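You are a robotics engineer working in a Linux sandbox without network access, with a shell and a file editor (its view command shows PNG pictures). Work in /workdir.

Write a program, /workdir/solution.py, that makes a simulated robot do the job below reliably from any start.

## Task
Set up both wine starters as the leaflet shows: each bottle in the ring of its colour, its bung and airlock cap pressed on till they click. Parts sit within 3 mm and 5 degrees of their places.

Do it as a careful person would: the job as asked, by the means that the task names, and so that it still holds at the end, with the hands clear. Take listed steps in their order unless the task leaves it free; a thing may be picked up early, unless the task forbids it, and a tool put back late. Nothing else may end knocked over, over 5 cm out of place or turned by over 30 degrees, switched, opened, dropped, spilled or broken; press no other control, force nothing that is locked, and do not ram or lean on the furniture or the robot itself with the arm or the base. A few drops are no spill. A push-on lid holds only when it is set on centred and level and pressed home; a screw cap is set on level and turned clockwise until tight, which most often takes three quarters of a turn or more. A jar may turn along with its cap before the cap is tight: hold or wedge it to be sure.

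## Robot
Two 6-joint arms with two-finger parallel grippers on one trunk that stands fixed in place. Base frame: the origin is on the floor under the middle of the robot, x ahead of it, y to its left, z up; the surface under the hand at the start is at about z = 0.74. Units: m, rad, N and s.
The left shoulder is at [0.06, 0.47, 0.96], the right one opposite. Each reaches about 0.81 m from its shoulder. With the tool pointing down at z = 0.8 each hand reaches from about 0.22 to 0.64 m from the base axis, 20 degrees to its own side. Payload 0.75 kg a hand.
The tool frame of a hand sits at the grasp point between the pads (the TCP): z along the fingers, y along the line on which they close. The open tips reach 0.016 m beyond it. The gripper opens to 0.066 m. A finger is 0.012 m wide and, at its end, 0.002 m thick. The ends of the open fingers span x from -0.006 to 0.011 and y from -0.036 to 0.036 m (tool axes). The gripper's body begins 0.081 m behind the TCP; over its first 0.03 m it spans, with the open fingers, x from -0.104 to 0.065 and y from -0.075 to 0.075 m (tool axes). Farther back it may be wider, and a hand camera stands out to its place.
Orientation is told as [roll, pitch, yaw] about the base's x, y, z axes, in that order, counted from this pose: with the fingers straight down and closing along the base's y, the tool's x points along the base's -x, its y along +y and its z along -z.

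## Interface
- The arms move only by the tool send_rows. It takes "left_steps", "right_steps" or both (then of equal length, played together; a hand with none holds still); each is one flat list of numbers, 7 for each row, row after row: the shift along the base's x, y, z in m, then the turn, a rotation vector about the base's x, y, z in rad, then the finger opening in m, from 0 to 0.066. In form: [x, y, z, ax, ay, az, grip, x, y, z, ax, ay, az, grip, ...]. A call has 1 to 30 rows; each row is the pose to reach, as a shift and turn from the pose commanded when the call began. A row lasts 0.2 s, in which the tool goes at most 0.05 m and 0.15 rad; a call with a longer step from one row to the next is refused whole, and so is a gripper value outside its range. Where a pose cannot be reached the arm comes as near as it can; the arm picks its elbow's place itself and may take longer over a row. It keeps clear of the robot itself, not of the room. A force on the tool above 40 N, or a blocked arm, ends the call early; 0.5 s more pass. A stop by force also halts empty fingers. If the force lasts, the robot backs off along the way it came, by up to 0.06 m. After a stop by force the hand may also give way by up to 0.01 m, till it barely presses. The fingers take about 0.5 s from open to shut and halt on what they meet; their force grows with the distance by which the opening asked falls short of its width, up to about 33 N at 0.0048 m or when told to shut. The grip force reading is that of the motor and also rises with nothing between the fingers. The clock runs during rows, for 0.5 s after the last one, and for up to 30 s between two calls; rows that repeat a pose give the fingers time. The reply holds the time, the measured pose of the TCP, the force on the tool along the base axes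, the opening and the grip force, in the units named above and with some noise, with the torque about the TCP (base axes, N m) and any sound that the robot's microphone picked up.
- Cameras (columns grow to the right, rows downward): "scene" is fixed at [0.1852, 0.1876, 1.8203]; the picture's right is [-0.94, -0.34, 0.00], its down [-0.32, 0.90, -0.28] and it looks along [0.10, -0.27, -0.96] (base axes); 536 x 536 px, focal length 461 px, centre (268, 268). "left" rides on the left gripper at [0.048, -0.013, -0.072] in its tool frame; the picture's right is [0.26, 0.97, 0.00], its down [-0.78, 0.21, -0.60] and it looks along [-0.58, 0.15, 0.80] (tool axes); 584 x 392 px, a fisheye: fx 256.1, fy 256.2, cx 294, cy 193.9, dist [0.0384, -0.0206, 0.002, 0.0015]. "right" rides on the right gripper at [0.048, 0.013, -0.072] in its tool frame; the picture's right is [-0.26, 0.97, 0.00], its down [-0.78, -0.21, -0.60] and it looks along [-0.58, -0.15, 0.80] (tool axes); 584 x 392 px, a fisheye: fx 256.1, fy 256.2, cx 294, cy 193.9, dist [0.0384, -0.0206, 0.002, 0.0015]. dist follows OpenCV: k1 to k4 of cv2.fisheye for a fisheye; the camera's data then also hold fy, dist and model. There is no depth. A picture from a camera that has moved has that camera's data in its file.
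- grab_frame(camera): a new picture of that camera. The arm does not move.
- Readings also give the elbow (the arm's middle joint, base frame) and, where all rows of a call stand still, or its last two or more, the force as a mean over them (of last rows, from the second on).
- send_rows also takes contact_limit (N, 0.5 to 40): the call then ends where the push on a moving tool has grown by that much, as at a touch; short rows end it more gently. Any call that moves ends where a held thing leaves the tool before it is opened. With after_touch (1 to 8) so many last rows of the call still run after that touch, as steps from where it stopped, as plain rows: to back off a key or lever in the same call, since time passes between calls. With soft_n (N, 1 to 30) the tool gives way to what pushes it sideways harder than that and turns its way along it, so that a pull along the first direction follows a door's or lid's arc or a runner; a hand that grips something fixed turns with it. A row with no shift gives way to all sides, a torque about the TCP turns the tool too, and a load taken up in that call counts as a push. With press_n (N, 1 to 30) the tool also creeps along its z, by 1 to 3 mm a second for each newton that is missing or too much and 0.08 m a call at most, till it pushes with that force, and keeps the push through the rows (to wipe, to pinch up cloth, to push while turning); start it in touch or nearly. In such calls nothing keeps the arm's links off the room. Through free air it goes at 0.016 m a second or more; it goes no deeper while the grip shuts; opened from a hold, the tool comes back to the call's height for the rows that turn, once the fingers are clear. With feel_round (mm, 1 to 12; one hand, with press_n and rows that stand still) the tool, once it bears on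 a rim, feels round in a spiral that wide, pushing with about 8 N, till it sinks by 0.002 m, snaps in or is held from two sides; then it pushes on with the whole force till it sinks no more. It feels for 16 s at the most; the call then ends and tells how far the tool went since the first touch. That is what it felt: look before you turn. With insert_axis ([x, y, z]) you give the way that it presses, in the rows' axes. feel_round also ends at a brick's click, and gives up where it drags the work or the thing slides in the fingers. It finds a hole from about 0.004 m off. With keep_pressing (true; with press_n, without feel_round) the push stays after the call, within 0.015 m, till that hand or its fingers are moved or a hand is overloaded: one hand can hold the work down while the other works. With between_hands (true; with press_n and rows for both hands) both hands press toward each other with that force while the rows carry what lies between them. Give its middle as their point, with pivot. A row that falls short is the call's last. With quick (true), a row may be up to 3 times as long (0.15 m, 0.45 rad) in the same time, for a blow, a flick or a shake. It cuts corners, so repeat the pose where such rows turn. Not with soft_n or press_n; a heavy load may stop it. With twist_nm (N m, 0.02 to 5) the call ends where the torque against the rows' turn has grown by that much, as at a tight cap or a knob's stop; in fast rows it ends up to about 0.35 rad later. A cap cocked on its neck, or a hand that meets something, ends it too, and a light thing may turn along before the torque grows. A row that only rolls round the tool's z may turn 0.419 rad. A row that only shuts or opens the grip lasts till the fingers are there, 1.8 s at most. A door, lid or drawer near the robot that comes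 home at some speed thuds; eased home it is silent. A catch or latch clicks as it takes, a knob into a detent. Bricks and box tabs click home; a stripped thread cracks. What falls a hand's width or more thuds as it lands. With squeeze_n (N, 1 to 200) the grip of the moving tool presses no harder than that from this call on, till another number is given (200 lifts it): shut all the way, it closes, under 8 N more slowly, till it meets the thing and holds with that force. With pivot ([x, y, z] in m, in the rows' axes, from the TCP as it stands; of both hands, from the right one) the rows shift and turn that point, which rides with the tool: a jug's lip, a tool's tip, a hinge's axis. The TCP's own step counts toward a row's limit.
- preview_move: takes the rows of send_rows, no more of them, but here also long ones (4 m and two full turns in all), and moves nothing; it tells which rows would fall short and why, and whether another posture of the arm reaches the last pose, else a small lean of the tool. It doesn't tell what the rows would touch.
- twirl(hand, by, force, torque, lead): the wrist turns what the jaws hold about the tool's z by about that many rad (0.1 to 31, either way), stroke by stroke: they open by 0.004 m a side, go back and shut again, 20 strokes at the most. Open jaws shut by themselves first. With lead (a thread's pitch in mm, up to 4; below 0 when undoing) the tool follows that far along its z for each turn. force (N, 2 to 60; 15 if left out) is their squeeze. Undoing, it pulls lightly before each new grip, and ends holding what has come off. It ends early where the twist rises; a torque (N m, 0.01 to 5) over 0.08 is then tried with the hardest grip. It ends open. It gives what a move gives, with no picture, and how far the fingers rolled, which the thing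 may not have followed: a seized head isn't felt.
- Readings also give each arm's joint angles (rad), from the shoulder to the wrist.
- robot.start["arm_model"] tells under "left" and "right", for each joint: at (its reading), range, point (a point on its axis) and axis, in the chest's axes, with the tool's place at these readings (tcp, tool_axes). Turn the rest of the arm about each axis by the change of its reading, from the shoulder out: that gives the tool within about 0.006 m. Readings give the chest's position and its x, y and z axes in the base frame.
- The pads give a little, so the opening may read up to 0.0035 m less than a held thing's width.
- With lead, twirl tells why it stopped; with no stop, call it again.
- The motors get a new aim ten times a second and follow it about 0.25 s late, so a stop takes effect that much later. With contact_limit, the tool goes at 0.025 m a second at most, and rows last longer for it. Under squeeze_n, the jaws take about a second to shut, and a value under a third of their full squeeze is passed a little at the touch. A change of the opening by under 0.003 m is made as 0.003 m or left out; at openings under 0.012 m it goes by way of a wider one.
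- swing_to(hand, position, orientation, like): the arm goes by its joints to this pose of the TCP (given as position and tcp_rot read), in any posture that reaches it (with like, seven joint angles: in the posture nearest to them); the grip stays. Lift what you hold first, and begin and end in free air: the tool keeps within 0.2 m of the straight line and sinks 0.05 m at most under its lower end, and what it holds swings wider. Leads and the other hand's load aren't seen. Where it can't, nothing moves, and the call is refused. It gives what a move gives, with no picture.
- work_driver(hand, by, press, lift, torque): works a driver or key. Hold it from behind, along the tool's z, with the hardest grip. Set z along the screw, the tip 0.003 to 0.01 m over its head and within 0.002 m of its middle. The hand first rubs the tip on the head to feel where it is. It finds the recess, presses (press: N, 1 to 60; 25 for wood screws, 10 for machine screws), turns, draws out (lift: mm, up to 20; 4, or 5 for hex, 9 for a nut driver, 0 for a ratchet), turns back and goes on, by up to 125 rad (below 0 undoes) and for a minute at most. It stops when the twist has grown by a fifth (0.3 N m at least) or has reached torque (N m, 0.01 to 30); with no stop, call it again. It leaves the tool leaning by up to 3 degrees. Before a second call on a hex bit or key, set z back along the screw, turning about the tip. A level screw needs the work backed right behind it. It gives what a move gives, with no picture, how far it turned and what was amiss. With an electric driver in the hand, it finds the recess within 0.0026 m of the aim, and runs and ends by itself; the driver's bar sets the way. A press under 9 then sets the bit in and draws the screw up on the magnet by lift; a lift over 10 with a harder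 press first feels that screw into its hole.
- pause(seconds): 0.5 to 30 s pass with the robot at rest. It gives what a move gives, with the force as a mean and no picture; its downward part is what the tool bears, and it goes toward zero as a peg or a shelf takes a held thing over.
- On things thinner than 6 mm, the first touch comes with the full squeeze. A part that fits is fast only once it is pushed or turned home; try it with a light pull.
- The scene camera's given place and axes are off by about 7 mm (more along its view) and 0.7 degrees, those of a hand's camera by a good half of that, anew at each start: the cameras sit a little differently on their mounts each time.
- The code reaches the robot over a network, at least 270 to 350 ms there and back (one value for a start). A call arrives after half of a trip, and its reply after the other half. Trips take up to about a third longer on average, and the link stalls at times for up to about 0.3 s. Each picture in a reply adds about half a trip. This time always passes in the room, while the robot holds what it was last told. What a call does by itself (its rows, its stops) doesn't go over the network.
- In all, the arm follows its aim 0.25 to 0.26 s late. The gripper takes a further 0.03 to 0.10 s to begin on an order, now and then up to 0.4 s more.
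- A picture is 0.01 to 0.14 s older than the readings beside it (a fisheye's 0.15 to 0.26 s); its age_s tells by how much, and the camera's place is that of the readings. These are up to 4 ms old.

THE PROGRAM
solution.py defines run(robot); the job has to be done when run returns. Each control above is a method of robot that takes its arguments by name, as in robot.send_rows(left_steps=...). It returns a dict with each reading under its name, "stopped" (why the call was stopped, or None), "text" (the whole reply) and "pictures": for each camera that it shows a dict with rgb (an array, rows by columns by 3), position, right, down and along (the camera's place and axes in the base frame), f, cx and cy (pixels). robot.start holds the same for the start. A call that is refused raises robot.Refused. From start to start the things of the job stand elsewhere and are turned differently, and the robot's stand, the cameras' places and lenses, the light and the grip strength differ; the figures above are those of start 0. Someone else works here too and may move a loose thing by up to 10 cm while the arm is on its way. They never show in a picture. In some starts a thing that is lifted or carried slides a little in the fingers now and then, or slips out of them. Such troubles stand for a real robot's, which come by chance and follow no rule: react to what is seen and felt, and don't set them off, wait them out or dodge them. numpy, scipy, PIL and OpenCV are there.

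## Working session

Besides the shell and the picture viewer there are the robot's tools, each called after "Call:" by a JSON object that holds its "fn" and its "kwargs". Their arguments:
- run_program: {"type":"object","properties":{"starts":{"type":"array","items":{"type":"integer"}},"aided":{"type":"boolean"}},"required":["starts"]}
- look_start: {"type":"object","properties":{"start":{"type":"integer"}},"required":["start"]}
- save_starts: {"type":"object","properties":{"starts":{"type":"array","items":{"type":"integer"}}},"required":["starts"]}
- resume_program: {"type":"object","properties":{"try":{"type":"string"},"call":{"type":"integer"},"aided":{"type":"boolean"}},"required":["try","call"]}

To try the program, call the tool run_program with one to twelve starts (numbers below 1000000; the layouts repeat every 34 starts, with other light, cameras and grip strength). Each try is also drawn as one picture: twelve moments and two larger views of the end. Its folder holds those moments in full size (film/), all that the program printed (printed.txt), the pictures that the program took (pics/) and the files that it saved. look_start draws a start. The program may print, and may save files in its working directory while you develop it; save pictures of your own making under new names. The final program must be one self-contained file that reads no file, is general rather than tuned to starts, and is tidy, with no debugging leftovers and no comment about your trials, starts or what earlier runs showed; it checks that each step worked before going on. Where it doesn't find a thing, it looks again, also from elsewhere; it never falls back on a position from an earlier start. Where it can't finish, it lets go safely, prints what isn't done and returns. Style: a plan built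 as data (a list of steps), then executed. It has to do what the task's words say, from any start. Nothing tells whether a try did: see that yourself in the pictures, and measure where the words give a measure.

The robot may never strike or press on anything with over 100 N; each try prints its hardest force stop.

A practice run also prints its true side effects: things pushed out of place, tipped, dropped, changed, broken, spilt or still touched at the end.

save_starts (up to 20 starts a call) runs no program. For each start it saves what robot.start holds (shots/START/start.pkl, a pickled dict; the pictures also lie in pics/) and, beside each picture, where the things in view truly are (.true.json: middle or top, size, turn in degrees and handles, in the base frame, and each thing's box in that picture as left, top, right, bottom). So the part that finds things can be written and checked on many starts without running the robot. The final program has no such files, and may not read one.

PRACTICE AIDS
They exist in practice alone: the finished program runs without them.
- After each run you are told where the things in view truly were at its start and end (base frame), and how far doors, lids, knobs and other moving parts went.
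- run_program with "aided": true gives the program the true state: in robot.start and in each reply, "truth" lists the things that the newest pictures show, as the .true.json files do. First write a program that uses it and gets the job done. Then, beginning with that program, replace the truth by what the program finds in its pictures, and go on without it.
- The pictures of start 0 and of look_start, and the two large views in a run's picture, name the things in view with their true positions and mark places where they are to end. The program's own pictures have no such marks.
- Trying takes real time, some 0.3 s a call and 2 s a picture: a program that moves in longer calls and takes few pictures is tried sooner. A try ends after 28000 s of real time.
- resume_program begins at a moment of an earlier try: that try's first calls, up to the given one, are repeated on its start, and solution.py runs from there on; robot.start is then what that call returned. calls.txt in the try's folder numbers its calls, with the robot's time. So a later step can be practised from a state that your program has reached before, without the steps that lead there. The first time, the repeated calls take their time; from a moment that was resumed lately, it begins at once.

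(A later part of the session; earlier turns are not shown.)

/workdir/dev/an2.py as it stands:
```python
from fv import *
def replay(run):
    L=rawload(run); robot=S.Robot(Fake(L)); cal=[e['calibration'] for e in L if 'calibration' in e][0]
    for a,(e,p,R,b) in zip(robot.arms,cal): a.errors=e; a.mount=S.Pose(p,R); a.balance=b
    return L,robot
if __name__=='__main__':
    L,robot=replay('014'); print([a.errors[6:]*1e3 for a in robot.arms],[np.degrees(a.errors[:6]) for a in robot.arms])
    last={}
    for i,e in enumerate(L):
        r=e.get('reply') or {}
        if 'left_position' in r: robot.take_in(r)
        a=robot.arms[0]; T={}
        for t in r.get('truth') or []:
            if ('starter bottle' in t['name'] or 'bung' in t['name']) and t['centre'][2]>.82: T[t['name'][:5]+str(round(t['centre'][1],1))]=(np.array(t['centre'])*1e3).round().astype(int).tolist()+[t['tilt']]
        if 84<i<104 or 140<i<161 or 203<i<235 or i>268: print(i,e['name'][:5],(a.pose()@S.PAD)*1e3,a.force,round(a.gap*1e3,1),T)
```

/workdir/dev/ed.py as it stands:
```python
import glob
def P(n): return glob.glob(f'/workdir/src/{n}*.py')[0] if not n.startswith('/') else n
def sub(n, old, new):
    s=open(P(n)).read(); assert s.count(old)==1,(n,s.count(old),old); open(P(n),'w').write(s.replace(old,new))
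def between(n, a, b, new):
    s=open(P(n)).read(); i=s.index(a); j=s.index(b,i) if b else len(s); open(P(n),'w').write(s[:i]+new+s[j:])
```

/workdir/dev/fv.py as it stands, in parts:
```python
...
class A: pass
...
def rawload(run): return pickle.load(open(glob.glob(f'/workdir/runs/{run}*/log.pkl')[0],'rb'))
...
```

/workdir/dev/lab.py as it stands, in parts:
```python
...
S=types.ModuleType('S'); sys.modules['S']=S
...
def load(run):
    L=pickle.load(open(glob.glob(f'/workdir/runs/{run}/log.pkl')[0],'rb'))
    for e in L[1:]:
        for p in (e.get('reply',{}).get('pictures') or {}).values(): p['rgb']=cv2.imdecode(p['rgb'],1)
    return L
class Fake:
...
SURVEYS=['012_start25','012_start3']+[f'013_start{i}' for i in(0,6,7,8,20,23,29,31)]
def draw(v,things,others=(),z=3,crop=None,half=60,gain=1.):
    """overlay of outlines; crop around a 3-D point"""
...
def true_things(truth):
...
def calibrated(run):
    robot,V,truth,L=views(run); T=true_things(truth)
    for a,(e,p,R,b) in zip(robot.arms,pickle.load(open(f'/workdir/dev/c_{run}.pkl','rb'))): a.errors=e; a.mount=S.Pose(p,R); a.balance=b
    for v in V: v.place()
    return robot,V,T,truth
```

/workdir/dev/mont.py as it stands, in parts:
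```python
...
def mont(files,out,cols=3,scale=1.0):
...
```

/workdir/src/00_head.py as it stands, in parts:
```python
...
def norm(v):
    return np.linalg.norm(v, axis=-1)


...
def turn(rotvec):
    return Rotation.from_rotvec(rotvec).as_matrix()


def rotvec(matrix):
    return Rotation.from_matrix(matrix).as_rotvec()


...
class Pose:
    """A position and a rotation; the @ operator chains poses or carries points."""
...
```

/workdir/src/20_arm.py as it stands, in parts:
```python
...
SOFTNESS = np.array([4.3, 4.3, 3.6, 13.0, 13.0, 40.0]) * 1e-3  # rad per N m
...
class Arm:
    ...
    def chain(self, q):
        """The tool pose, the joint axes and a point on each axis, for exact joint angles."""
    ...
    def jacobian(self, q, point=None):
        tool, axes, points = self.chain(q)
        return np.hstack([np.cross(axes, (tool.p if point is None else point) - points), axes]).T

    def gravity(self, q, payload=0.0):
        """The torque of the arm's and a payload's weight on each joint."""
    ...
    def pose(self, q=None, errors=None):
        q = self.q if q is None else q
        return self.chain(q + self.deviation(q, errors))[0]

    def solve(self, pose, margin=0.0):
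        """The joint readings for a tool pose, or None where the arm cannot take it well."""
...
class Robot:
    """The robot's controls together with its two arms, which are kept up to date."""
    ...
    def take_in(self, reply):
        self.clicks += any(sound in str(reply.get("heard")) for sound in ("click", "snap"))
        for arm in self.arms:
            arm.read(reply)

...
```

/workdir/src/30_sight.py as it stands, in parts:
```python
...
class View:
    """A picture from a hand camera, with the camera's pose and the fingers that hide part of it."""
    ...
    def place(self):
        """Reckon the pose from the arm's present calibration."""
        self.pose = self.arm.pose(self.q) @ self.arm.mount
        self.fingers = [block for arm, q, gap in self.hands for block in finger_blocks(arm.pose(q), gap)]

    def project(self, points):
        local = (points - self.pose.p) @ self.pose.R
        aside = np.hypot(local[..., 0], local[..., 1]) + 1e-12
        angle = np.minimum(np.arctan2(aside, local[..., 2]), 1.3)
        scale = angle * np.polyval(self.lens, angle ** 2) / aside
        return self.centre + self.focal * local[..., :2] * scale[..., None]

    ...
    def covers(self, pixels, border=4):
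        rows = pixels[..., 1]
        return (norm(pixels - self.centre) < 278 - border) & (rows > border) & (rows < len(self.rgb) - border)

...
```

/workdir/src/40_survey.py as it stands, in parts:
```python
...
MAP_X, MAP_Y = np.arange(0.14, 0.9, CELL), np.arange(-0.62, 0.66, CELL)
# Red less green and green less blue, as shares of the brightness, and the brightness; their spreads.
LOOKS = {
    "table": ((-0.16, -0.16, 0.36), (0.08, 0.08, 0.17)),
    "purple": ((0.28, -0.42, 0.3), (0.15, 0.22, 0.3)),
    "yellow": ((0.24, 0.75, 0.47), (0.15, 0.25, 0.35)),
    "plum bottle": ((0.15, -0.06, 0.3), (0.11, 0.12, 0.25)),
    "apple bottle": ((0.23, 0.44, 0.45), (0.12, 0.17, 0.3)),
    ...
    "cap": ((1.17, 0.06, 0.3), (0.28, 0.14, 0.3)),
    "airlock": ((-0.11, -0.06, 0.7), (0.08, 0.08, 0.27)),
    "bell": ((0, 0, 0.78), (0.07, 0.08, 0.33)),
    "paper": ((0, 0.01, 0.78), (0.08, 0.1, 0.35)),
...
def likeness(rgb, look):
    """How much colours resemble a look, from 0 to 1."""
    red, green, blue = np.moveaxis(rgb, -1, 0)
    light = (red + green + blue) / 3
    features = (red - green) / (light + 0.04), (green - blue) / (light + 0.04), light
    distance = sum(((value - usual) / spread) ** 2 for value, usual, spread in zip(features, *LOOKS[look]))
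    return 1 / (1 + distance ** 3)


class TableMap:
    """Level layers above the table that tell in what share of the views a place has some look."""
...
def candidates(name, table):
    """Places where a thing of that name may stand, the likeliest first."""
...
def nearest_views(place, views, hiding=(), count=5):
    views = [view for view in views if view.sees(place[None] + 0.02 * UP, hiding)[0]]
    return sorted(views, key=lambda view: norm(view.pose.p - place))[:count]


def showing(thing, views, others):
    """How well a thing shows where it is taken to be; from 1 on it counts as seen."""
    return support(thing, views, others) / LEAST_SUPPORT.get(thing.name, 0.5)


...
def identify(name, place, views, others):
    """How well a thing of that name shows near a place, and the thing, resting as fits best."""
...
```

Call:
{"fn": "run_program", "kwargs": {"starts": [1,2], "aided": true}}

```text
start 1: the program crashed; ended at 600 s after 354 calls; force stops 0; side effects: none; picture: runs/016_start1/film.png
truly, at the start (base frame, m): bottle board middle [0.515, -0.031, 0.756], turned -110.0 degrees; plum starter bottle middle [0.42, 0.267, 0.819], turned -11.0 degrees; airlock middle [0.402, -0.28, 0.779], turned 32.0 degrees; airlock bell middle [0.286, -0.017, 0.755], turned 49.0 degrees; apple starter bottle middle [0.498, 0.403, 0.819], turned 25.0 degrees; airlock middle [0.238, -0.406, 0.779], turned 42.0 degrees; airlock bell middle [0.267, -0.077, 0.755], turned 79.0 degrees; bored bung middle [0.435, 0.169, 0.754], turned -88.0 degrees; airlock cap middle [0.253, -0.144, 0.746], turned 91.0 degrees; bored bung middle [0.328, 0.206, 0.754], turned 88.0 degrees; airlock cap middle [0.633, -0.305, 0.746], turned 149.0 degrees; drilled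 block middle [0.485, -0.275, 0.754], turned -90.0 degrees
truly, at the end (base frame, m): bottle board middle [0.515, -0.031, 0.756], turned -110.0 degrees; plum starter bottle middle [0.542, 0.033, 0.833], turned -23.0 degrees; airlock middle [0.542, 0.032, 0.94], turned -70.0 degrees; airlock bell middle [0.286, -0.017, 0.755], turned 49.0 degrees; apple starter bottle middle [0.494, -0.098, 0.833], turned 85.0 degrees; airlock middle [0.238, -0.406, 0.779], turned 42.0 degrees; airlock bell middle [0.267, -0.077, 0.755], turned 79.0 degrees; bored bung middle [0.495, -0.099, 0.911], turned -9.0 degrees; airlock cap middle [0.253, -0.144, 0.746], turned 91.0 degrees; bored bung middle [0.542, 0.033, 0.911], turned -22.0 degrees; airlock cap middle [0.633, -0.305, 0.746], turned 149.0 degrees; starters leaflet middle [0.768, 0.003, 0.873], turned -93.0 degrees; drilled block middle [0.485, -0.275, 0.754], turned -90.0 degrees
Traceback (most recent call last):
  File "solution.py", line 1601, in run
    try: _run(_Recorder(robot))
         ~~~~^^^^^^^^^^^^^^^^^^
  File "solution.py", line 1519, in run
    choice = worker.choose(step.part, step.ring)
  File "solution.py", line 1555, in g
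    try: r = f(*a, **k)
             ~^^^^^^^^^
  File "solution.py", line 1499, in choose
    raise Trouble(f"no {name} is in reach")
<run_path>.Trouble: no airlock is in reach

start 2: the program crashed; ended at 296 s after 180 calls; force stops 1, the hardest at 40 N; side effects: starter plum is still touched; picture: runs/016_start2/film.png
truly, at the start (base frame, m): bottle board middle [0.45, -0.039, 0.756], turned -90.0 degrees; plum starter bottle middle [0.576, -0.048, 0.819], turned -46.0 degrees; airlock middle [0.384, -0.244, 0.779], turned -25.0 degrees; airlock bell middle [0.295, -0.277, 0.755], turned -5.0 degrees; apple starter bottle middle [0.414, 0.367, 0.819], turned -13.0 degrees; airlock middle [0.236, -0.252, 0.779], turned 113.0 degrees; airlock bell middle [0.277, -0.144, 0.755], turned 39.0 degrees; bored bung middle [0.603, 0.137, 0.754], turned -8.0 degrees; airlock cap middle [0.396, -0.359, 0.746], turned 20.0 degrees; bored bung middle [0.29, 0.129, 0.754], turned 67.0 degrees; airlock cap middle [0.41, -0.446, 0.746], turned 136.0 degrees; drilled block middle [0.485, -0.325, 0.754], turned -90.0 degrees
truly, at the end (base frame, m): bottle board middle [0.449, -0.039, 0.756], turned -91.0 degrees; plum starter bottle middle [0.562, -0.06, 0.841], turned -46.0 degrees; airlock middle [0.384, -0.244, 0.779], turned -25.0 degrees; airlock bell middle [0.295, -0.277, 0.755], turned -5.0 degrees; apple starter bottle middle [0.452, -0.11, 0.833], turned 47.0 degrees; airlock middle [0.236, -0.252, 0.779], turned 113.0 degrees; airlock bell middle [0.277, -0.144, 0.755], turned 39.0 degrees; bored bung middle [0.603, 0.137, 0.754], turned -8.0 degrees; airlock cap middle [0.396, -0.359, 0.746], turned 20.0 degrees; bored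 bung middle [0.29, 0.129, 0.754], turned 67.0 degrees; airlock cap middle [0.41, -0.446, 0.746], turned 136.0 degrees; starters leaflet middle [0.784, -0.105, 0.873], turned -90.0 degrees; drilled block middle [0.485, -0.325, 0.754], turned -90.0 degrees
Traceback (most recent call last):
  File "solution.py", line 1601, in run
    try: _run(_Recorder(robot))
         ~~~~^^^^^^^^^^^^^^^^^^
  File "solution.py", line 1521, in run
    worker.seat(choice.pick.arm, worker.world.stacks[step.ring])
    ~~~~~~~~~~~^^^^^^^^^^^^^^^^^^^^^^^^^^^^^^^^^^^^^^^^^^^^^^^^^
  File "solution.py", line 1555, in g
    try: r = f(*a, **k)
             ~^^^^^^^^^
  File "solution.py", line 1476, in seat
    self.travel(arm, arm.solve(hold.tool.shifted(LIFT * UP)))
    ~~~~~~~~~~~^^^^^^^^^^^^^^^^^^^^^^^^^^^^^^^^^^^^^^^^^^^^^^
  File "solution.py", line 1386, in travel
    arm.follow(leg, 0.6 if arm.held else 1.0)
    ~~~~~~~~~~^^^^^^^^^^^^^^^^^^^^^^^^^^^^^^^
  File "solution.py", line 424, in follow
    self.send(aims + aims[-1:])
    ~~~~~~~~~^^^^^^^^^^^^^^^^^^
  File "solution.py", line 407, in send
    raise Trouble(f"the {self.side} arm stopped: {reply['stopped'] or 'out of reach'}")
<run_path>.Trouble: the right arm stopped: stopped in row 5 (right hand): the force on the tool passed its limit at 40 N (the readings are from after the stop); the commanded pose is now the measured one
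```

```bash
cd /workdir; grep -v 'before\|step miss' runs/016_start2/trace.txt | cut -c1-170 | tail -n 62; grep 'stock' runs/016_start1/trace.txt; grep -v 'before\|step miss' runs/016_start1/trace.txt | cut -c1-170 | tail -n 36; cd dev; python3 - <<'EOF'
from an2 import *
L,robot=replay('016_start2')
for i,e in enumerate(L):
    r=e.get('reply') or {}
    if 'left_position' in r: robot.take_in(r)
    a=robot.arms[1]
    if i>170: print(i,e['name'][:5],len(e['kw'].get('right_steps',[]))//7,(a.pose()@S.PAD)*1e3,a.q,a.force,[(t['centre'],t['tilt']) for t in r.get('truth') or [] if 'plum' in t['name']])
EOF
```

```text
[100 184s]       step [ 0.8 -0.6 22.7] ang0.2 load 4 fz -8 gap 38.3
[103 185s]     fit 8 apple bottle:2.2/2.0 yellow ring:0.0/1.7
[103 185s]   measure [ 1.5 -0.7 23. ] ang0.1 pad-on-part h137.2 r2.9 tilt0.4 gap38.3 seat tilt0.3 offset [-1.  -4.2 -2.5]
[104 188s]       step [-0.5  1.1 18. ] ang0.4 load 4 fz -2 gap 38.3
[105 189s]       step [ 0.4 -0.3 21.9] ang0.1 load 4 fz -10 gap 38.3
[106 190s]       step [ 1.1 -0.2 21.5] ang0.1 load 4 fz -4 gap 38.3
[107 191s]       step [ 1.  -2.4 21.3] ang0.3 load 4 fz 1 gap 38.3
[108 192s]       step [-0.4 -1.6 16.4] ang0.2 load 4 fz 0 gap 38.3
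[110 196s]       step [-1.3  0.2 18.2] ang0.4 load 4 fz -10 gap 38.3
[111 197s]       step [ 0.1 -0.5 22.2] ang0.1 load 4 fz -9 gap 38.3
[114 198s]     fit 9 apple bottle:2.4/1.9 yellow ring:0.0/1.8
[114 198s]   measure [-0.  -0.5 22.6] ang0.1 pad-on-part h137.1 r3.1 tilt0.4 gap38.3 seat tilt0.4 offset [-0.8 -4.3 -2.5]
[115 201s]       step [ 0.9 -0.9 21.9] ang0.3 load 4 fz -4 gap 38.3
[116 202s]       step [ 2.7 -0.1 21.1] ang0.5 load 4 fz -0 gap 38.3
[117 203s]       step [ 0.9  0.7 15.3] ang0.2 load 4 fz -4 gap 38.3
[119 206s]       step [ 0.2  0.4 21.9] ang0.4 load 4 fz -10 gap 38.3
[122 208s]     fit 10 apple bottle:2.5/2.1 yellow ring:0.0/1.7
[122 208s]   measure [ 0.7  0.1 23.3] ang0.4 pad-on-part h137.1 r3.1 tilt0.5 gap38.3 seat tilt0.5 offset [-1.2 -5.  -2.8]
[123 210s]       step [-1.1 -0.1 20.8] ang0.4 load 4 fz -4 gap 38.0
[124 211s]       step [ 0.3  0.8 20.9] ang0.4 load 4 fz -9 gap 38.0
[125 212s]       step [ 1.7 -0.9 22.1] ang0.2 load 4 fz -6 gap 38.0
[126 214s]       step [ 2.  -2.  22.1] ang0.3 load 4 fz -2 gap 38.0
[127 215s]       step [ 1.6 -1.5 16.9] ang0.2 load 4 fz -2 gap 38.0
[131 218s]     fit 11 apple bottle:2.4/1.9 yellow ring:0.0/1.8
[131 218s]   measure [-0.6 -0.  20.6] ang0.3 pad-on-part h137.0 r3.2 tilt0.3 gap38.0 seat tilt0.6 offset [-1. -5. -3.]
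[132 220s]       step [-0.8 -1.  21.6] ang0.3 load 4 fz -7 gap 38.0
[133 222s]       step [ 2.3 -2.1 21.5] ang0.4 load 4 fz -2 gap 38.0
[134 223s]       step [ 2.4 -0.9 19.6] ang0.3 load 4 fz -1 gap 38.0
[138 226s]     fit 12 apple bottle:2.4/2.0 yellow ring:0.0/1.8
[138 226s]   measure [ 0.2  0.5 23.9] ang0.4 pad-on-part h137.0 r3.2 tilt0.4 gap38.0 seat tilt0.7 offset [-1.1 -5.4 -3. ]
[139 228s]       step [ 1.4 -1.2 25.5] ang0.0 load 4 fz -4 gap 38.0
[140 230s]       step [ 1.5 -0.8 23.7] ang0.1 load 4 fz -3 gap 38.0
[141 231s]       step [ 0.7 -0.5 23.2] ang0.1 load 4 fz -4 gap 38.0
[142 232s]       step [ 0.3 -0.5 22.8] ang0.2 load 4 fz -3 gap 38.0
[143 233s]       step [ 0.9 -0.5 21.5] ang0.0 load 4 fz -4 gap 38.0
[144 235s]       step [ 0.7 -1.5 18. ] ang0.0 load 4 fz -1 gap 38.0
[145 236s]       step [ 1.   0.  14.7] ang0.4 load 4 fz -2 gap 38.0
[145 236s]   press
[146 237s]       step [ 0.3  0.8 11.9] ang0.5 load 4 fz -3 gap 38.0
[147 238s]       step [ 0.8 -0.9 11.9] ang0.2 load 4 fz -1 gap 38.0
[148 240s]       step [ 1.2  4.5 -0.1] ang1.1 load 1 fz -0 gap 38.0
[149 241s]       step [ 1.1  2.  -2.8] ang0.9 load 1 fz -1 gap 38.0
[150 242s]       step [ 1.2  1.5 -3. ] ang0.9 load 1 fz -5 gap 38.0
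[151 243s]       step [ 1.   1.9 -3.1] ang1.0 load -2 fz -2 gap 38.0
[152 245s]   let_go
[158 252s]     fit 13 apple bottle:2.2/2.2 yellow ring:0.0/1.7
[159 259s]   choose
[159 259s] PICK plum bottle right cost 0.3 pitch 27 [572.6 -44.1 739.2]
[164 273s]     fit 14 plum bottle:1.8
[164 273s]   found [570.5 -45.  739.4] tilt0.2
[167 277s]     fit 15 plum bottle:1.7
[167 277s]   found [570.4 -44.6 739. ] tilt0.2
[170 281s]     fit 16 plum bottle:1.5
[170 281s]   found [570.2 -44.2 738.4] tilt0.5
[176 288s]     fit 17 plum bottle:1.5
[176 288s]   hold pad-on-part h138.2 r0.7 tilt1.0 gap38.9
[179 293s]     fit 18 plum bottle:1.6
[179 293s]   hold pad-on-part h138.2 r0.8 tilt1.0 gap38.9
[179 293s]   seat
[180 296s]    !! {'stopped': 'stopped in row 5 (right hand): the force on the tool passed its limit at 40 N (the readings are from after the stop); the commanded pose is 
[180 296s] TROUBLE in seat : the right arm stopped: stopped in row 5 (right hand): the force on the tool passed its limit at 40 N (the readings are from after the stop); 
[180 296s] end; cpu 17
[54 96s] stock purple ring[548,32,754] yellow ring[498,-99,756] plum bottle[424,266,740] apple bottle[504,403,741] bung[332,205,741] bung[440,169,739] airlock[403,-282,739] bell[270,-78,741] bell[289,-17,740] cap[636,-309,740] cap[255,-144,741]
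[314 546s]   measure [ 1.   3.8 46.2] ang0.8 pad-on-part h54.9 r1.0 tilt0.8 gap34.7 seat tilt0.5 offset [-3.9 -0.5  5.9]
[318 550s]     fit 42 airlock:1.7/0.5 plum bottle:0.5/1.8 bung:1.7/1.7
[318 550s]   measure [ 0.1  0.8 39.1] ang0.2 pad-on-part h55.0 r0.8 tilt0.5 gap34.7 seat tilt0.5 offset [-3.9 -0.3  6.3]
[318 550s]   enter
[319 553s]       step [-0.5 -1.  33.9] ang0.3 load 0 fz 3 gap 34.7
[320 554s]       step [ 0.8 -0.5 34.4] ang0.1 load 0 fz -1 gap 34.7
[321 555s]       step [-1.   0.5 33.3] ang0.4 load 0 fz 4 gap 34.7
[322 556s]       step [-0.4  0.8 33.5] ang0.2 load 0 fz 2 gap 34.7
[325 558s]     fit 43 airlock:1.7/0.5 plum bottle:0.8/1.8 bung:1.9/1.6
[325 558s]   measure [-0.2  0.6 33.8] ang0.6 pad-on-part h55.0 r0.7 tilt0.6 gap34.7 seat tilt0.6 offset [-3.7 -1.5  6.8]
[326 560s]       step [-0.1 -0.9 33. ] ang0.2 load 0 fz 0 gap 34.7
[327 561s]       step [ 0.7  1.6 34.1] ang0.8 load 0 fz -0 gap 34.7
[328 563s]       step [-1.  -0.6 32.1] ang0.1 load 0 fz -1 gap 34.7
[329 564s]       step [-1.2  0.3 31.2] ang0.1 load 0 fz -3 gap 34.7
[330 565s]       step [ 2.4 -0.4 34. ] ang0.7 load 0 fz -1 gap 34.7
[331 566s]       step [ 0.7 -0.9 29.5] ang0.2 load 0 fz 2 gap 34.7
[332 568s]       step [-0.3 -0.3 31. ] ang0.2 load 0 fz -7 gap 34.7
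[333 569s]       step [-0.8  0.9 31.1] ang0.2 load 0 fz 0 gap 34.7
[334 570s]       step [ 1.6 -0.6 26.6] ang0.2 load 0 fz 3 gap 34.7
[335 571s]       step [ 0.6 -0.1 24.1] ang0.2 load 0 fz 4 gap 34.7
[335 571s]   press
[337 574s]       step [ 0.1  0.7 20.7] ang0.3 load 0 fz 4 gap 33.8
[338 575s]       step [ 0.2  0.4 18.7] ang0.5 load 0 fz 3 gap 33.8
[339 577s]       step [ 0.   0.  15.3] ang0.6 load 0 fz 4 gap 33.8
[340 578s]       step [ 0.1 -0.2 10.6] ang0.9 load 0 fz 4 gap 33.8
[341 579s]       step [0.5 0.1 8. ] ang0.9 load 0 fz 5 gap 33.8
[342 580s]       step [0.4 0.5 7.5] ang0.8 load 0 fz 6 gap 33.8
[343 582s]       step [0.5 0.4 6.3] ang0.9 load -3 fz 8 gap 33.8
[344 583s]       step [-0.6 -0.7  5.4] ang1.3 load -3 fz 5 gap 33.8
[345 584s]       step [0.2 0.1 5. ] ang1.0 load -6 fz 6 gap 33.8
[346 585s]       step [-0.3 -0.3  4.7] ang0.9 load -9 fz 11 gap 33.8
[347 586s]   let_go
[353 594s]     fit 44 airlock:1.2/0.6 plum bottle:1.9/1.8 bung:0.9/1.5
[354 600s]   choose
[354 600s] TROUBLE in choose : no airlock is in reach
[354 600s] end; cpu 27
171 send_ 2 [572.34 -43.98 879.87] [ 0.7   0.91  0.76 -0.04  0.98  0.04] [-2.9 -3.2  0.8] [([0.576, -0.048, 0.819], 0)]
172 send_ 2 [570.15 -45.16 876.49] [ 0.7   0.91  0.76 -0.03  1.    0.04] [-6.6 -5.6  1.1] [([0.576, -0.048, 0.819], 0)]
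173 send_ 2 [570.88 -44.76 874.96] [ 0.7   0.91  0.76 -0.03  0.99  0.04] [-12.3 -10.2  -0.7] [([0.576, -0.048, 0.819], 0)]
174 send_ 3 [572.35 -43.91 876.86] [ 0.7   0.92  0.75 -0.03  0.99  0.04] [5.3 5.7 2.2] [([0.576, -0.048, 0.819], 0)]
175 pause 0 [572.44 -43.9  876.87] [ 0.7   0.92  0.75 -0.03  0.99  0.04] [3.8 4.5 2.9] [([0.576, -0.048, 0.819], 1)]
176 grab_ 0 [572.44 -43.9  876.87] [ 0.7   0.92  0.75 -0.03  0.99  0.04] [3.8 4.5 2.9] [([0.576, -0.048, 0.819], 1)]
177 send_ 10 [573.02 -44.76 914.73] [ 0.7   0.92  0.62 -0.03  1.13  0.05] [ 4.8  4.1 -8. ] [([0.576, -0.049, 0.857], 0)]
178 pause 0 [573.06 -44.7  915.29] [ 0.7   0.92  0.62 -0.03  1.13  0.05] [ 6.   4.9 -7.3] [([0.577, -0.049, 0.858], 0)]
179 grab_ 0 [573.06 -44.7  915.29] [ 0.7   0.92  0.62 -0.03  1.13  0.05] [ 6.   4.9 -7.3] [([0.577, -0.049, 0.858], 0)]
180 send_ 7 [560.93 -54.43 900.28] [ 0.7   0.88  0.73 -0.03  1.11  0.05] [-18.6 -16.1  -7.4] [([0.562, -0.06, 0.842], 3)]
```

View /workdir/runs/016_start2/film.png

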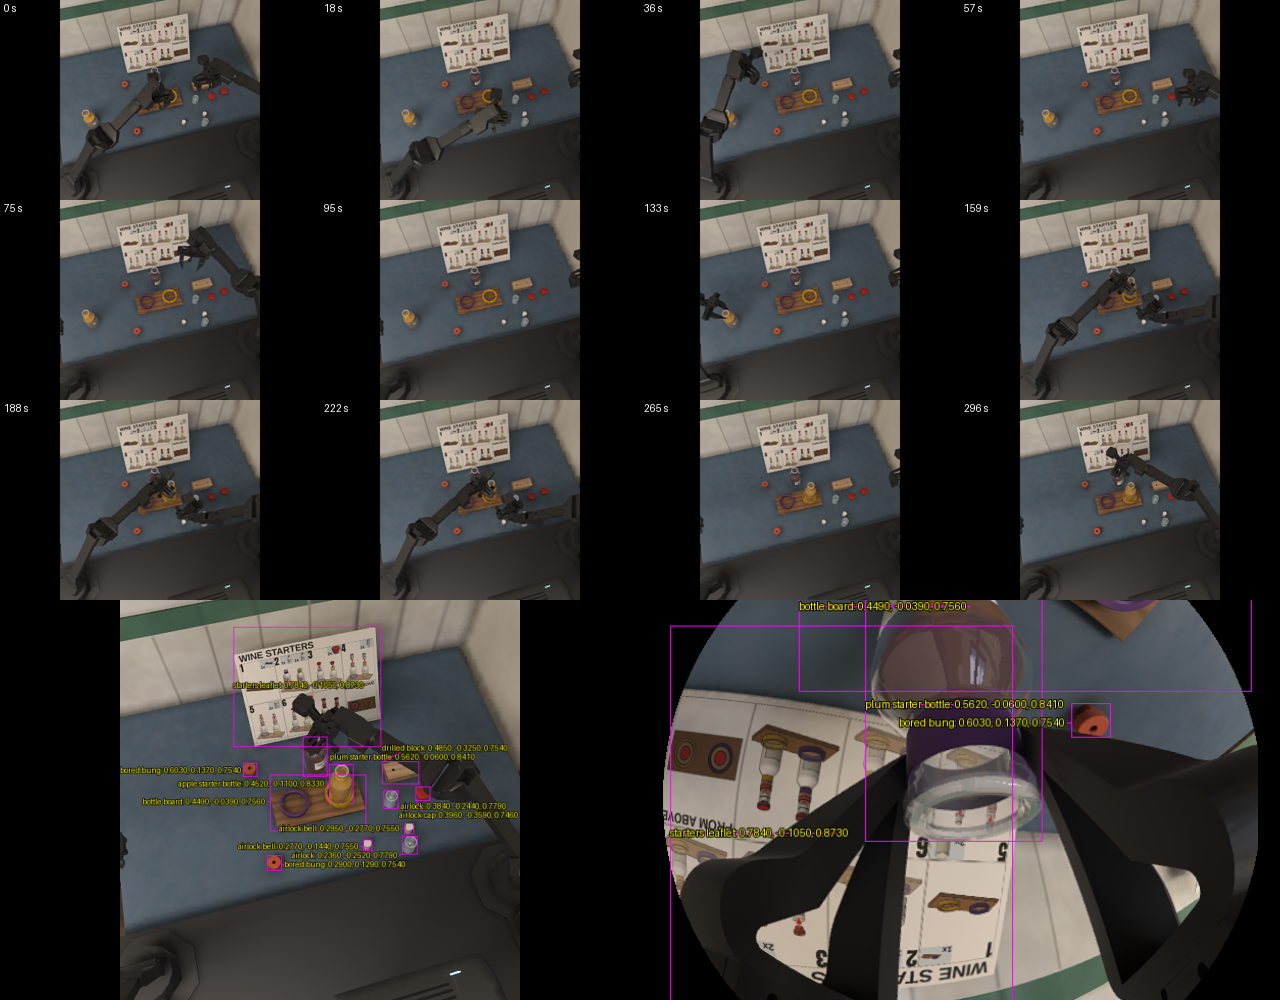

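```bash
cd /workdir/dev; cat > fr.py <<'EOF'
from fv import *
from scipy.spatial.transform import Rotation as Ro
def track(run):
    """per call: arm, aim joints, q before, q after, last direction of aims, gap, force"""
    L=rawload(run); robot=S.Robot(Fake(L)); cmd={}; out=[]
    def ik(a,pose,q):
        for _ in range(8):
            t=a.chain(q)[0]; q=q+np.linalg.solve(a.jacobian(q),np.r_[pose.p-t.p,S.rotvec(pose.R@t.R.T)])
        return q
    for i,e in enumerate(L):
        r=e.get('reply') or {}
        if 'left_position' not in r: continue
        before={a.side:a.q.copy() for a in robot.arms}; robot.take_in(r)
        for a in robot.arms:
            if e['name']=='swing_to' and e['kw']['hand']==a.side:
                cmd[a.side]=S.Pose(np.array(e['kw']['position']),Ro.from_euler('xyz',e['kw']['orientation']).as_matrix()@S.FINGERS_DOWN)
            if e['name']=='send_rows' and a.side+'_steps' in e['kw'] and a.side in cmd:
                if r.get('stopped'): cmd.pop(a.side); continue
                rows=np.reshape(e['kw'][a.side+'_steps'],(-1,7)); c=cmd[a.side]
                mk=lambda w:S.Pose(c.p+w[:3],S.turn(w[3:6])@c.R); cmd[a.side]=mk(rows[-1])
                aim=ik(a,cmd[a.side],a.q); prev=ik(a,mk(rows[max(len(rows)-6,0)]) if len(rows)>6 else c,a.q)
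                out.append(dict(i=i,arm=a,aim=aim,prev=prev,q0=before[a.side],q=a.q.copy(),n=len(rows),gap=a.gap,force=a.force,g=a.gravity(a.q),g1=a.gravity(a.q,1.)-a.gravity(a.q),
                    bottle=any('starter bottle' in t['name'] and t['centre'][2]>.836 for t in r.get('truth') or [])))
    return out
if __name__=='__main__':
    F=[]
    for run in ['016_start1','016_start2','015_start1']+SURVEYS:
        D=track(run); F+=[(d['q'][2],S.norm(d['force']),d['n']) for d in D]
        for side in('left','right'):
            for heavy in(False,True):
                E=[d for d in D if d['arm'].side==side and (d['bottle'] and 0.036<d['gap']<.041)==heavy and (heavy or (d['n']>4 and d['n']<30))]; o=[]
                for j in range(6):
                    U=[d for d in E if abs(d['q'][j]-d['q0'][j])>.002 and (d['n']<4 or abs(d['aim'][j]-d['prev'][j])>.004)]
                    way=np.array([np.sign(d['q'][j]-d['q0'][j] if d['n']<4 else d['aim'][j]-d['prev'][j]) for d in U]); y=np.array([d['aim'][j]-d['q'][j]+S.SOFTNESS[j]*(d['g'][j]+4*heavy*d['g1'][j]) for d in U])*1e3
                    if min((way>0).sum(),(way<0).sum())<2: o.append('     -     '); continue
                    up,dn=np.median(y[way>0]),np.median(y[way<0]); sd=np.std(np.r_[y[way>0]-up,y[way<0]-dn]); o.append(f'{(up-dn)/2:4.1f}{(up+dn)/2:+5.1f}~{sd:.1f}')
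                if E: print(run[4:].ljust(8),side[0],'H' if heavy else ' ',' | '.join(o))
    F=np.array(F)
    for lo in np.r_[.5:1.6:.1]:
        m=(F[:,0]>lo)&(F[:,0]<lo+.1)
        if m.any(): print(round(lo,1),m.sum(),np.percentile(F[m,1],[50,90,100]))
EOF
python3 fr.py
```

```text
start1   l    4.2 +0.2~1.0 | 11.7 -2.3~3.9 |  8.3 +0.8~5.8 |  2.5 -0.7~3.3 |  2.5 -0.5~4.8 |  4.7 +1.0~3.1
start1   l H  2.9 -0.1~1.1 | 14.4 -4.3~7.0 |  1.8 -1.9~7.9 | -2.0 -0.1~5.1 | -1.4 -1.8~6.2 |  0.6 -1.8~4.0
start1   r    4.2 +0.6~2.6 | 10.3 -2.2~4.4 |  7.2 +0.0~6.3 |  2.6 +1.2~3.4 |  1.9 -1.2~4.3 |  6.1 +0.4~3.8
start2   l    4.7 -0.8~2.3 |  8.4 -0.2~4.1 |  6.5 +1.0~4.2 |  2.6 -0.9~3.5 |  1.1 -1.4~2.7 |  4.6 -0.2~4.7
start2   l H      -      | 16.1 -5.1~2.7 |  3.2 -3.4~5.7 | -2.5 -0.0~3.7 | -0.6 -0.5~4.9 | -2.0 -4.0~3.6
start2   r    4.0 -0.4~3.4 |  9.7 -0.9~4.4 |  7.8 +0.5~5.8 |  1.3 -1.9~2.8 | -1.8 -1.3~4.1 |  6.1 +1.0~3.7
start2   r H      -      |      -      |      -      |      -      |      -      |      -     
start1   l    4.4 +0.0~1.7 | 11.7 -2.3~4.1 |  6.7 +0.9~5.8 |  3.4 -0.5~3.6 |  1.1 -2.1~4.6 |  4.7 +0.4~4.3
start1   l H  3.8 +0.6~1.5 | 15.2 -4.1~3.7 |  4.6 -4.0~10.8 |  0.1 +0.6~4.2 |  3.7 -2.9~8.0 |  1.0 -2.9~3.6
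start1   r    3.8 +0.2~2.3 | 10.0 -1.0~4.4 |  7.6 -0.5~4.8 |  2.7 +1.2~3.6 |  1.7 -1.6~3.6 |  6.4 -0.4~4.3
start25  l    5.6 +1.5~3.8 |  8.9 -1.5~4.0 |  2.8 -1.8~8.2 |  3.2 -0.8~1.8 |  3.7 +1.3~4.7 |  6.5 +1.7~3.7
start25  r    6.7 -0.0~1.9 | 11.4 -1.6~5.0 |  7.2 +2.5~8.5 |  2.9 -0.1~1.2 |  1.4 -1.0~5.3 |  5.7 +0.8~3.4
start3   l    5.2 +0.2~1.9 |  9.2 -2.5~3.5 |  7.7 +0.6~2.2 |  2.6 -0.9~2.7 |  1.2 -0.6~2.3 |  5.2 -0.5~3.9
start3   r    5.0 -1.0~1.5 |  9.6 -0.7~3.2 |  5.9 +0.0~5.7 |  3.2 -0.1~2.2 |  2.8 -1.3~4.1 |  8.0 +0.3~2.3
start0   l    3.6 -0.5~3.1 |  9.5 -2.0~3.6 |  4.0 +0.9~5.3 |  1.4 -0.2~2.2 | -0.4 -2.1~3.3 |  6.3 -0.7~3.4
start0   r    5.0 -1.0~1.8 | 11.5 -4.2~5.2 |  7.7 +1.5~4.8 |  3.2 +1.0~1.7 |  0.6 -1.9~2.9 |  5.5 +0.3~2.6
start6   l    3.3 -0.6~2.6 |  8.4 -2.5~7.9 |  6.1 +0.5~13.2 |  3.7 -0.2~2.5 |  0.4 -0.7~7.5 |  4.6 +0.3~4.5
start6   r    3.6 +0.0~2.4 | 10.1 -0.7~6.5 | 11.9 -1.4~14.9 |  2.3 -0.8~2.6 | -0.2 +0.7~6.9 |  6.9 +2.9~5.2
start7   l    5.0 -1.0~2.4 |  8.6 -0.8~3.8 |  4.8 -1.6~6.3 |  3.3 +1.3~1.7 |  1.5 -0.5~3.6 |  2.2 -2.0~3.5
start7   r    7.4 -0.9~2.6 |  7.5 -7.1~5.4 |  2.0 +5.6~9.1 |  1.6 +0.6~1.3 |  1.9 -2.3~5.5 |  5.4 +1.8~3.6
start8   l    3.7 +0.0~1.3 |  9.6 +0.3~2.1 |  5.7 -1.1~1.6 |  2.9 -0.1~1.0 |  1.0 +0.1~2.2 |  4.0 -0.3~3.5
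start8   r    4.9 -0.0~2.0 |  7.7 -3.5~4.6 |  2.1 +5.5~5.7 |  3.6 -0.6~2.3 |  1.9 -3.0~2.4 |  4.6 +1.0~3.0
start20  l    5.2 -0.4~4.4 |  7.4 -1.2~5.4 |  8.1 -2.8~8.1 |  1.1 -0.4~2.1 |  3.4 -3.0~3.9 |  3.9 +0.1~4.5
start20  r    4.7 -1.3~1.7 | 12.2 -2.3~3.5 |  9.9 -0.3~6.9 |  2.5 +1.7~2.3 |  2.2 +0.8~3.6 |  3.9 +0.4~3.9
start23  l    4.4 +0.4~1.2 |  9.1 -0.7~3.7 |  8.0 -0.1~3.9 |  2.1 +0.7~3.3 |  1.4 +0.1~3.3 |  5.8 +0.2~2.6
start23  r    4.5 -0.0~2.1 | 11.1 -2.4~4.0 |  7.0 +0.1~4.9 |  4.6 +1.5~1.6 |  2.1 -1.6~3.5 |  4.6 +0.6~3.8
start29  l    6.1 +0.3~1.8 | 10.8 -3.9~4.8 |  5.6 +1.3~4.5 |  3.0 -0.7~2.6 |  1.3 -3.2~3.6 |  4.8 -2.0~3.9
start29  r    6.7 -1.0~1.8 | 11.5 -0.0~6.4 |  8.7 -2.1~11.3 |  2.8 -0.3~1.9 |  3.5 -1.4~4.8 |  6.3 +1.8~4.7
start31  l    4.5 -0.7~2.2 |  8.5 -2.1~3.0 |  3.5 +3.6~4.6 |  2.0 +0.8~4.0 |  0.7 -3.1~4.0 |  2.8 -0.2~4.1
start31  r    5.0 +0.9~2.0 |  7.6 -3.2~2.5 |  1.4 +6.1~3.3 |  2.7 -1.1~2.1 |  1.0 -3.5~4.6 |  5.1 +1.0~4.0
0.5 15 [20.8  27.3  30.24]
0.6 114 [14.72 23.02 29.11]
0.7 196 [11.43 22.04 29.66]
0.8 38 [ 9.28 20.63 24.16]
0.9 100 [ 9.38 18.07 23.28]
1.0 34 [13.9  18.82 21.25]
1.1 57 [13.78 15.59 19.77]
1.2 26 [ 7.86 15.38 16.78]
1.3 56 [ 5.8  13.34 15.33]
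1.4 36 [ 9.06 13.68 14.95]
1.5 49 [11.46 12.64 13.07]
```

```bash
cd /workdir/dev; cat > fr2.py <<'EOF'
from fr import *
from scipy.optimize import least_squares
R=[[] for _ in range(6)]
for run in ['016_start1','016_start2','015_start1','014_start1']+SURVEYS:
    D=track(run)
    for d in D:
        heavy=d['bottle'] and 0.036<d['gap']<.041
        if d['n']<4 and not heavy and d['gap']<.045: continue
        for j in range(6):
            if d['n']<4 and abs(d['q'][j]-d['q0'][j])>.002: w=np.sign(d['q'][j]-d['q0'][j])
            elif 4<d['n']<30 and abs(d['aim'][j]-d['prev'][j])>.006: w=np.sign(d['aim'][j]-d['prev'][j])
            else: continue
            R[j].append(((d['aim'][j]-d['q'][j])*1e3,w,d['g'][j],heavy*d['g1'][j],d['n']<4))
for j in range(6):
    y,w,g,h,s=np.array(R[j],float).T
    for name,m in(('long',s==0),('step',s==1)):
        t=np.abs(g+4*h)[m]; A=np.c_[np.ones(m.sum()),g[m],h[m],w[m],w[m]*t]
        x=least_squares(lambda x:np.r_[A@x-y[m],.3*(x[1]+S.SOFTNESS[j]*1e3),.1*(x[2]+4e3*S.SOFTNESS[j]),.1*x[4]],np.zeros(5),loss='soft_l1',f_scale=2).x
        print(j+1,name,m.sum(),'const,g,bottle,f0,f/Nm',x,'load range',np.percentile(t,[5,50,95]),'mad',np.median(np.abs(A@x-y[m])).round(2))
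EOF
python3 fr2.py
cat > x10.py <<'EOF'
from an2 import *
def survey_views(run,k=0):
    L=load(run); robot=S.Robot(Fake(L)); V=[]; n=0
    for i,e in enumerate(L):
        r=e.get('reply') or {}
        if 'left_position' in r: robot.take_in(r)
        if e['name']=='grab_frame':
            c=e['kw']['camera']; v=S.View(r['pictures'][c],robot.arms[c=='right']); v.raw=r['pictures'][c]['rgb']; v.index=i; v.truth=r.get('truth'); V.append(v)
        if 'calibration' in e:
            for a,(er,p,R,b) in zip(robot.arms,e['calibration']): a.errors=er; a.mount=S.Pose(p,R); a.balance=b
            if n==k: break
            n+=1
    V=V[-16:]
    for v in V: v.place()
    return robot,V
if __name__=='__main__':
    robot,V=survey_views(sys.argv[1]); name=sys.argv[2]; p=np.array([float(sys.argv[3]),float(sys.argv[4]),.74])
    T=S.TableMap(V); print(np.array(S.candidates(name,T))*1e3)
    near=S.nearest_views(p,V); sh,t=S.identify(name,p,near,[]); print(sh,t.pose.p,[v.index for v in near],[round(S.showing(t,[v],[]),2) for v in near])
    mont([draw(v,[t],z=3,crop=t.middle,half=50) for v in V if v.covers(v.project(t.middle))],'/workdir/v/m.png',4)
EOF
python3 x10.py 016_start1 airlock .239 -.406
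```

```text
1 long 365 const,g,bottle,f0,f/Nm [ -0.11  -4.3  -17.2    4.55   0.  ] load range [0. 0. 0.] mad 1.24
1 step 101 const,g,bottle,f0,f/Nm [ -0.35  -4.3  -17.2    3.6    0.  ] load range [0. 0. 0.] mad 1.25
2 long 391 const,g,bottle,f0,f/Nm [ -1.77  -4.53 -22.72   3.17   2.01] load range [1.01 4.13 6.03] mad 2.07
2 step 148 const,g,bottle,f0,f/Nm [ -5.6   -3.18 -23.99   4.42   1.23] load range [2.01 4.87 8.76] mad 2.08
3 long 393 const,g,bottle,f0,f/Nm [ -1.44  -2.82 -21.72   5.72   0.6 ] load range [1.62 2.17 3.62] mad 3.27
3 step 197 const,g,bottle,f0,f/Nm [  0.37  -4.29 -12.64   8.23  -1.83] load range [1.74 2.43 4.29] mad 4.12
4 long 375 const,g,bottle,f0,f/Nm [  0.15 -19.56 -67.21   2.24   3.09] load range [0.   0.06 0.31] mad 1.64
4 step 187 const,g,bottle,f0,f/Nm [ -0.16 -14.67 -61.14  -1.9    9.17] load range [0.01 0.06 0.2 ] mad 2.24
5 long 426 const,g,bottle,f0,f/Nm [ -1.3  -13.62 -47.56   1.11   2.36] load range [0.   0.09 0.6 ] mad 2.75
5 step 294 const,g,bottle,f0,f/Nm [ -1.32  -8.28 -76.61  -0.97  -2.  ] load range [0.22 0.28 0.99] mad 2.56
6 long 396 const,g,bottle,f0,f/Nm [   0.19  -40.07 -160.02    5.46    2.81] load range [0. 0. 0.] mad 2.28
6 step 143 const,g,bottle,f0,f/Nm [  -0.92  -39.97 -160.1    -0.29    1.41] load range [0. 0. 0.] mad 2.25
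[[ 272.  -77.  740.]
 [ 404. -284.  740.]
 [ 290.  -14.  740.]
 [ 665. -122.  740.]
 [ 710.  202.  740.]]
1.7960883449901468 [ 0.24 -0.41  0.74] [33, 54, 48, 51, 42] [np.float64(1.77), np.float64(1.88), np.float64(1.66), np.float64(1.83), np.float64(1.78)]
```

View /workdir/v/m.png

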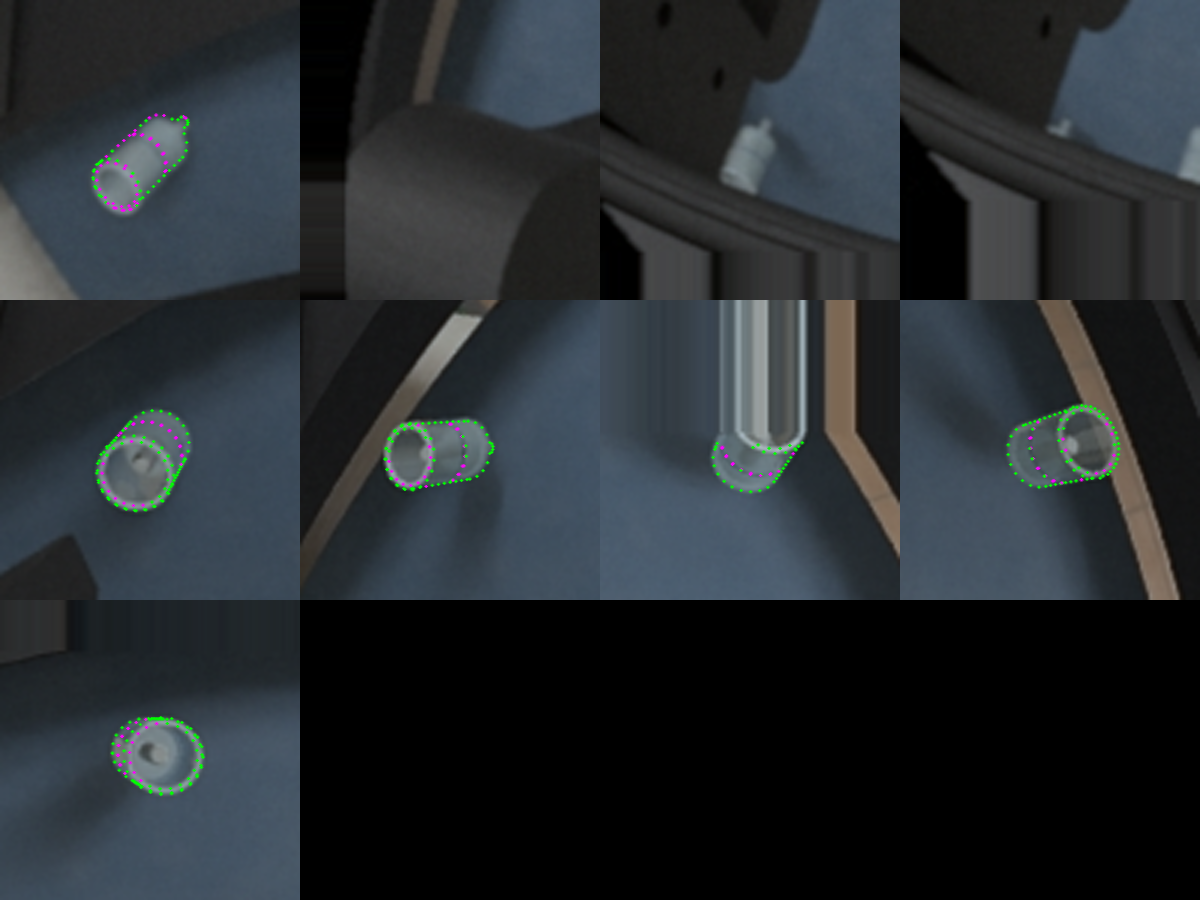

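```bash
cd /workdir/dev; cat > x11.py <<'EOF'
from x10 import *
import json
def cases():
    for run in SURVEYS:
        robot,V,T,truth=calibrated(run); yield run,V[:8]+V[10:18],T
    for run in('016_start1','016_start2'):
        robot,V=survey_views(run); truth={}
        for v in V:
            for t in v.truth: truth.setdefault((t['name'],tuple(np.round(t['centre'],2))),t)
        yield run,V,true_things(truth.values())
if __name__=='__main__':
  for run,V,T in cases():
    tab=S.TableMap(V); o=[]
    for name in('airlock','bell','bung','cap'):
        keep=[]; old=S.summits
        def spy(score,least,count=1): keep.append(score); return old(score,.02,9)
        S.summits=spy; C=S.candidates(name,tab); S.summits=old; s=''
        for c in C[:6 if name in('airlock','bell') else 3]:
            u=min(T,key=lambda u:S.norm((u.middle-c)[:2])); d=S.norm((u.middle-c)[:2]); sc=keep[0][int(round((c[0]-S.MAP_X[0])/S.CELL)),int(round((c[1]-S.MAP_Y[0])/S.CELL))]
            s+=f" {'*' if u.name==name and d<.02 else u.name[0] if d<.03 else '?'}{sc*100:.0f}"
        o.append(name[:4]+s)
    print(run[4:].ljust(8),' | '.join(o),flush=True)
EOF
python3 x11.py > o1.txt; python3 - <<'EOF'
from ed import *
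sub('40','''    "airlock": ((-0.11, -0.06, 0.7), (0.08, 0.08, 0.27)),
    "bell": ((0, 0, 0.78), (0.07, 0.08, 0.33)),''','''    "airlock": ((-0.13, -0.07, 1.8), (0.09, 0.09, 0.5)),
    "bell": ((0, 0, 1.8), (0.07, 0.08, 0.5)),''')
sub('40','''    features = (red - green) / (light + 0.04), (green - blue) / (light + 0.04), light
''','''    features = [(red - green) / (light + 0.04), (green - blue) / (light + 0.04), light]
    if look in ("airlock", "bell"):
        around = cv2.medianBlur(np.uint8(light.clip(0.1, 1) * 255), 35) / 255
        features[2] = np.minimum(light / around, LOOKS[look][0][2])
''')
sub('40','''and the brightness; their spreads.
''','''and the brightness; their spreads.
# The brightness of pale parts is counted against their surroundings, so that shade does not hide them.
''')
EOF
python3 x11.py > o2.txt; cat o1.txt; echo; cat o2.txt
```

```text
start25  airl *73 *67 b35 b23 ?17 ?17 | bell *83 *69 ?38 ?27 ?26 ?24 | bung *87 *46 | cap *81 *72
start3   airl *48 *45 b13 ?11 ?9 ?8 | bell *87 *58 ?40 ?39 ?38 ?30 | bung *90 *87 | cap *83 *73 b2
start0   airl *43 *38 ?11 ?10 ?9 ?8 | bell *88 *70 ?47 ?43 ?39 ?33 | bung *82 *57 ?2 | cap *88 *87 b2
start6   airl *41 ?26 ?9 ?9 ?8 ?7 | bell *84 *84 ?35 ?33 ?32 ?29 | bung *88 *85 ?2 | cap *85 *81 b3
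start7   airl *69 *54 ?20 ?12 ?11 ?10 | bell *96 *93 ?44 ?37 ?36 ?35 | bung *90 *86 | cap *74 *62 b3
start8   airl *68 *65 b25 ?22 p17 ?15 | bell *89 *85 ?40 ?39 ?35 ?31 | bung *88 *48 ?2 | cap *77 *74 b3
start20  airl *72 *56 ?20 ?18 ?11 ?10 | bell *80 ?46 ?43 *41 ?38 ?35 | bung *84 *70 b2 | cap *81 *71 b2
start23  airl *75 *72 b25 ?23 b16 ?16 | bell *92 *79 ?41 ?32 ?32 ?28 | bung *91 *75 ?3 | cap *90 *84 b3
start29  airl *58 *44 ?11 ?10 ?8 ?6 | bell *80 *41 ?40 ?37 ?31 ?27 | bung *78 *52 | cap *88 *75 b3
start31  airl *62 *58 ?9 ?9 b9 ?8 | bell *83 *52 ?43 ?39 ?34 ?28 | bung *91 *74 ?3 | cap *87 *62 b3
start1   airl b51 *51 b50 ?35 ?33 ?30 | bell ?34 *33 *31 ?29 ?27 ?23 | bung *80 *75 ?4 | cap *79 *73
start2   airl *58 *34 ?17 ?13 ?10 ?9 | bell *85 *83 ?37 ?36 ?33 ?30 | bung *82 *71 | cap *73 *63 b2

start25  airl *83 *79 b29 b20 ?19 ?17 | bell *89 *74 ?44 ?34 p17 ?14 | bung *87 *46 | cap *81 *72
start3   airl *58 *42 ?17 ?12 b11 ?7 | bell *92 *61 ?45 ?28 ?28 ?26 | bung *90 *87 | cap *83 *73 b2
start0   airl *49 *40 ?16 ?12 ?9 ?7 | bell *91 *76 ?51 ?37 ?30 ?30 | bung *82 *57 ?2 | cap *88 *87 b2
start6   airl *45 ?35 ?10 ?10 ?9 b5 | bell *89 *89 ?43 ?37 ?27 ?26 | bung *88 *85 ?2 | cap *85 *81 b3
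start7   airl *74 *62 ?11 ?11 ?10 ?9 | bell *97 *93 ?51 ?31 ?31 ?30 | bung *90 *86 | cap *74 *62 b3
start8   airl *73 *69 b20 ?20 p18 ?13 | bell *89 *88 ?42 ?37 ?36 ?36 | bung *88 *48 ?2 | cap *77 *74 b3
start20  airl *74 *58 ?17 ?14 ?13 ?11 | bell *84 ?49 *44 ?41 ?35 ?34 | bung *84 *70 b2 | cap *81 *71 b2
start23  airl *76 *75 ?20 b19 ?17 b13 | bell *91 *78 ?47 ?35 ?30 ?26 | bung *91 *75 ?3 | cap *90 *84 b3
start29  airl *72 *51 ?20 ?11 ?11 ?10 | bell *82 ?43 *43 ?33 ?29 ?27 | bung *78 *52 | cap *88 *75 b3
start31  airl *69 *62 ?15 ?12 ?10 ?8 | bell *84 *64 ?45 ?41 ?32 ?27 | bung *91 *74 ?3 | cap *87 *62 b3
start1   airl *55 b49 b45 *42 ?24 ?24 | bell *50 ?41 *41 ?33 ?29 ?26 | bung *80 *75 ?4 | cap *79 *73
start2   airl *64 *50 ?21 ?17 ?16 ?13 | bell *87 *85 ?41 ?37 ?28 ?28 | bung *82 *71 | cap *73 *63 b2
```

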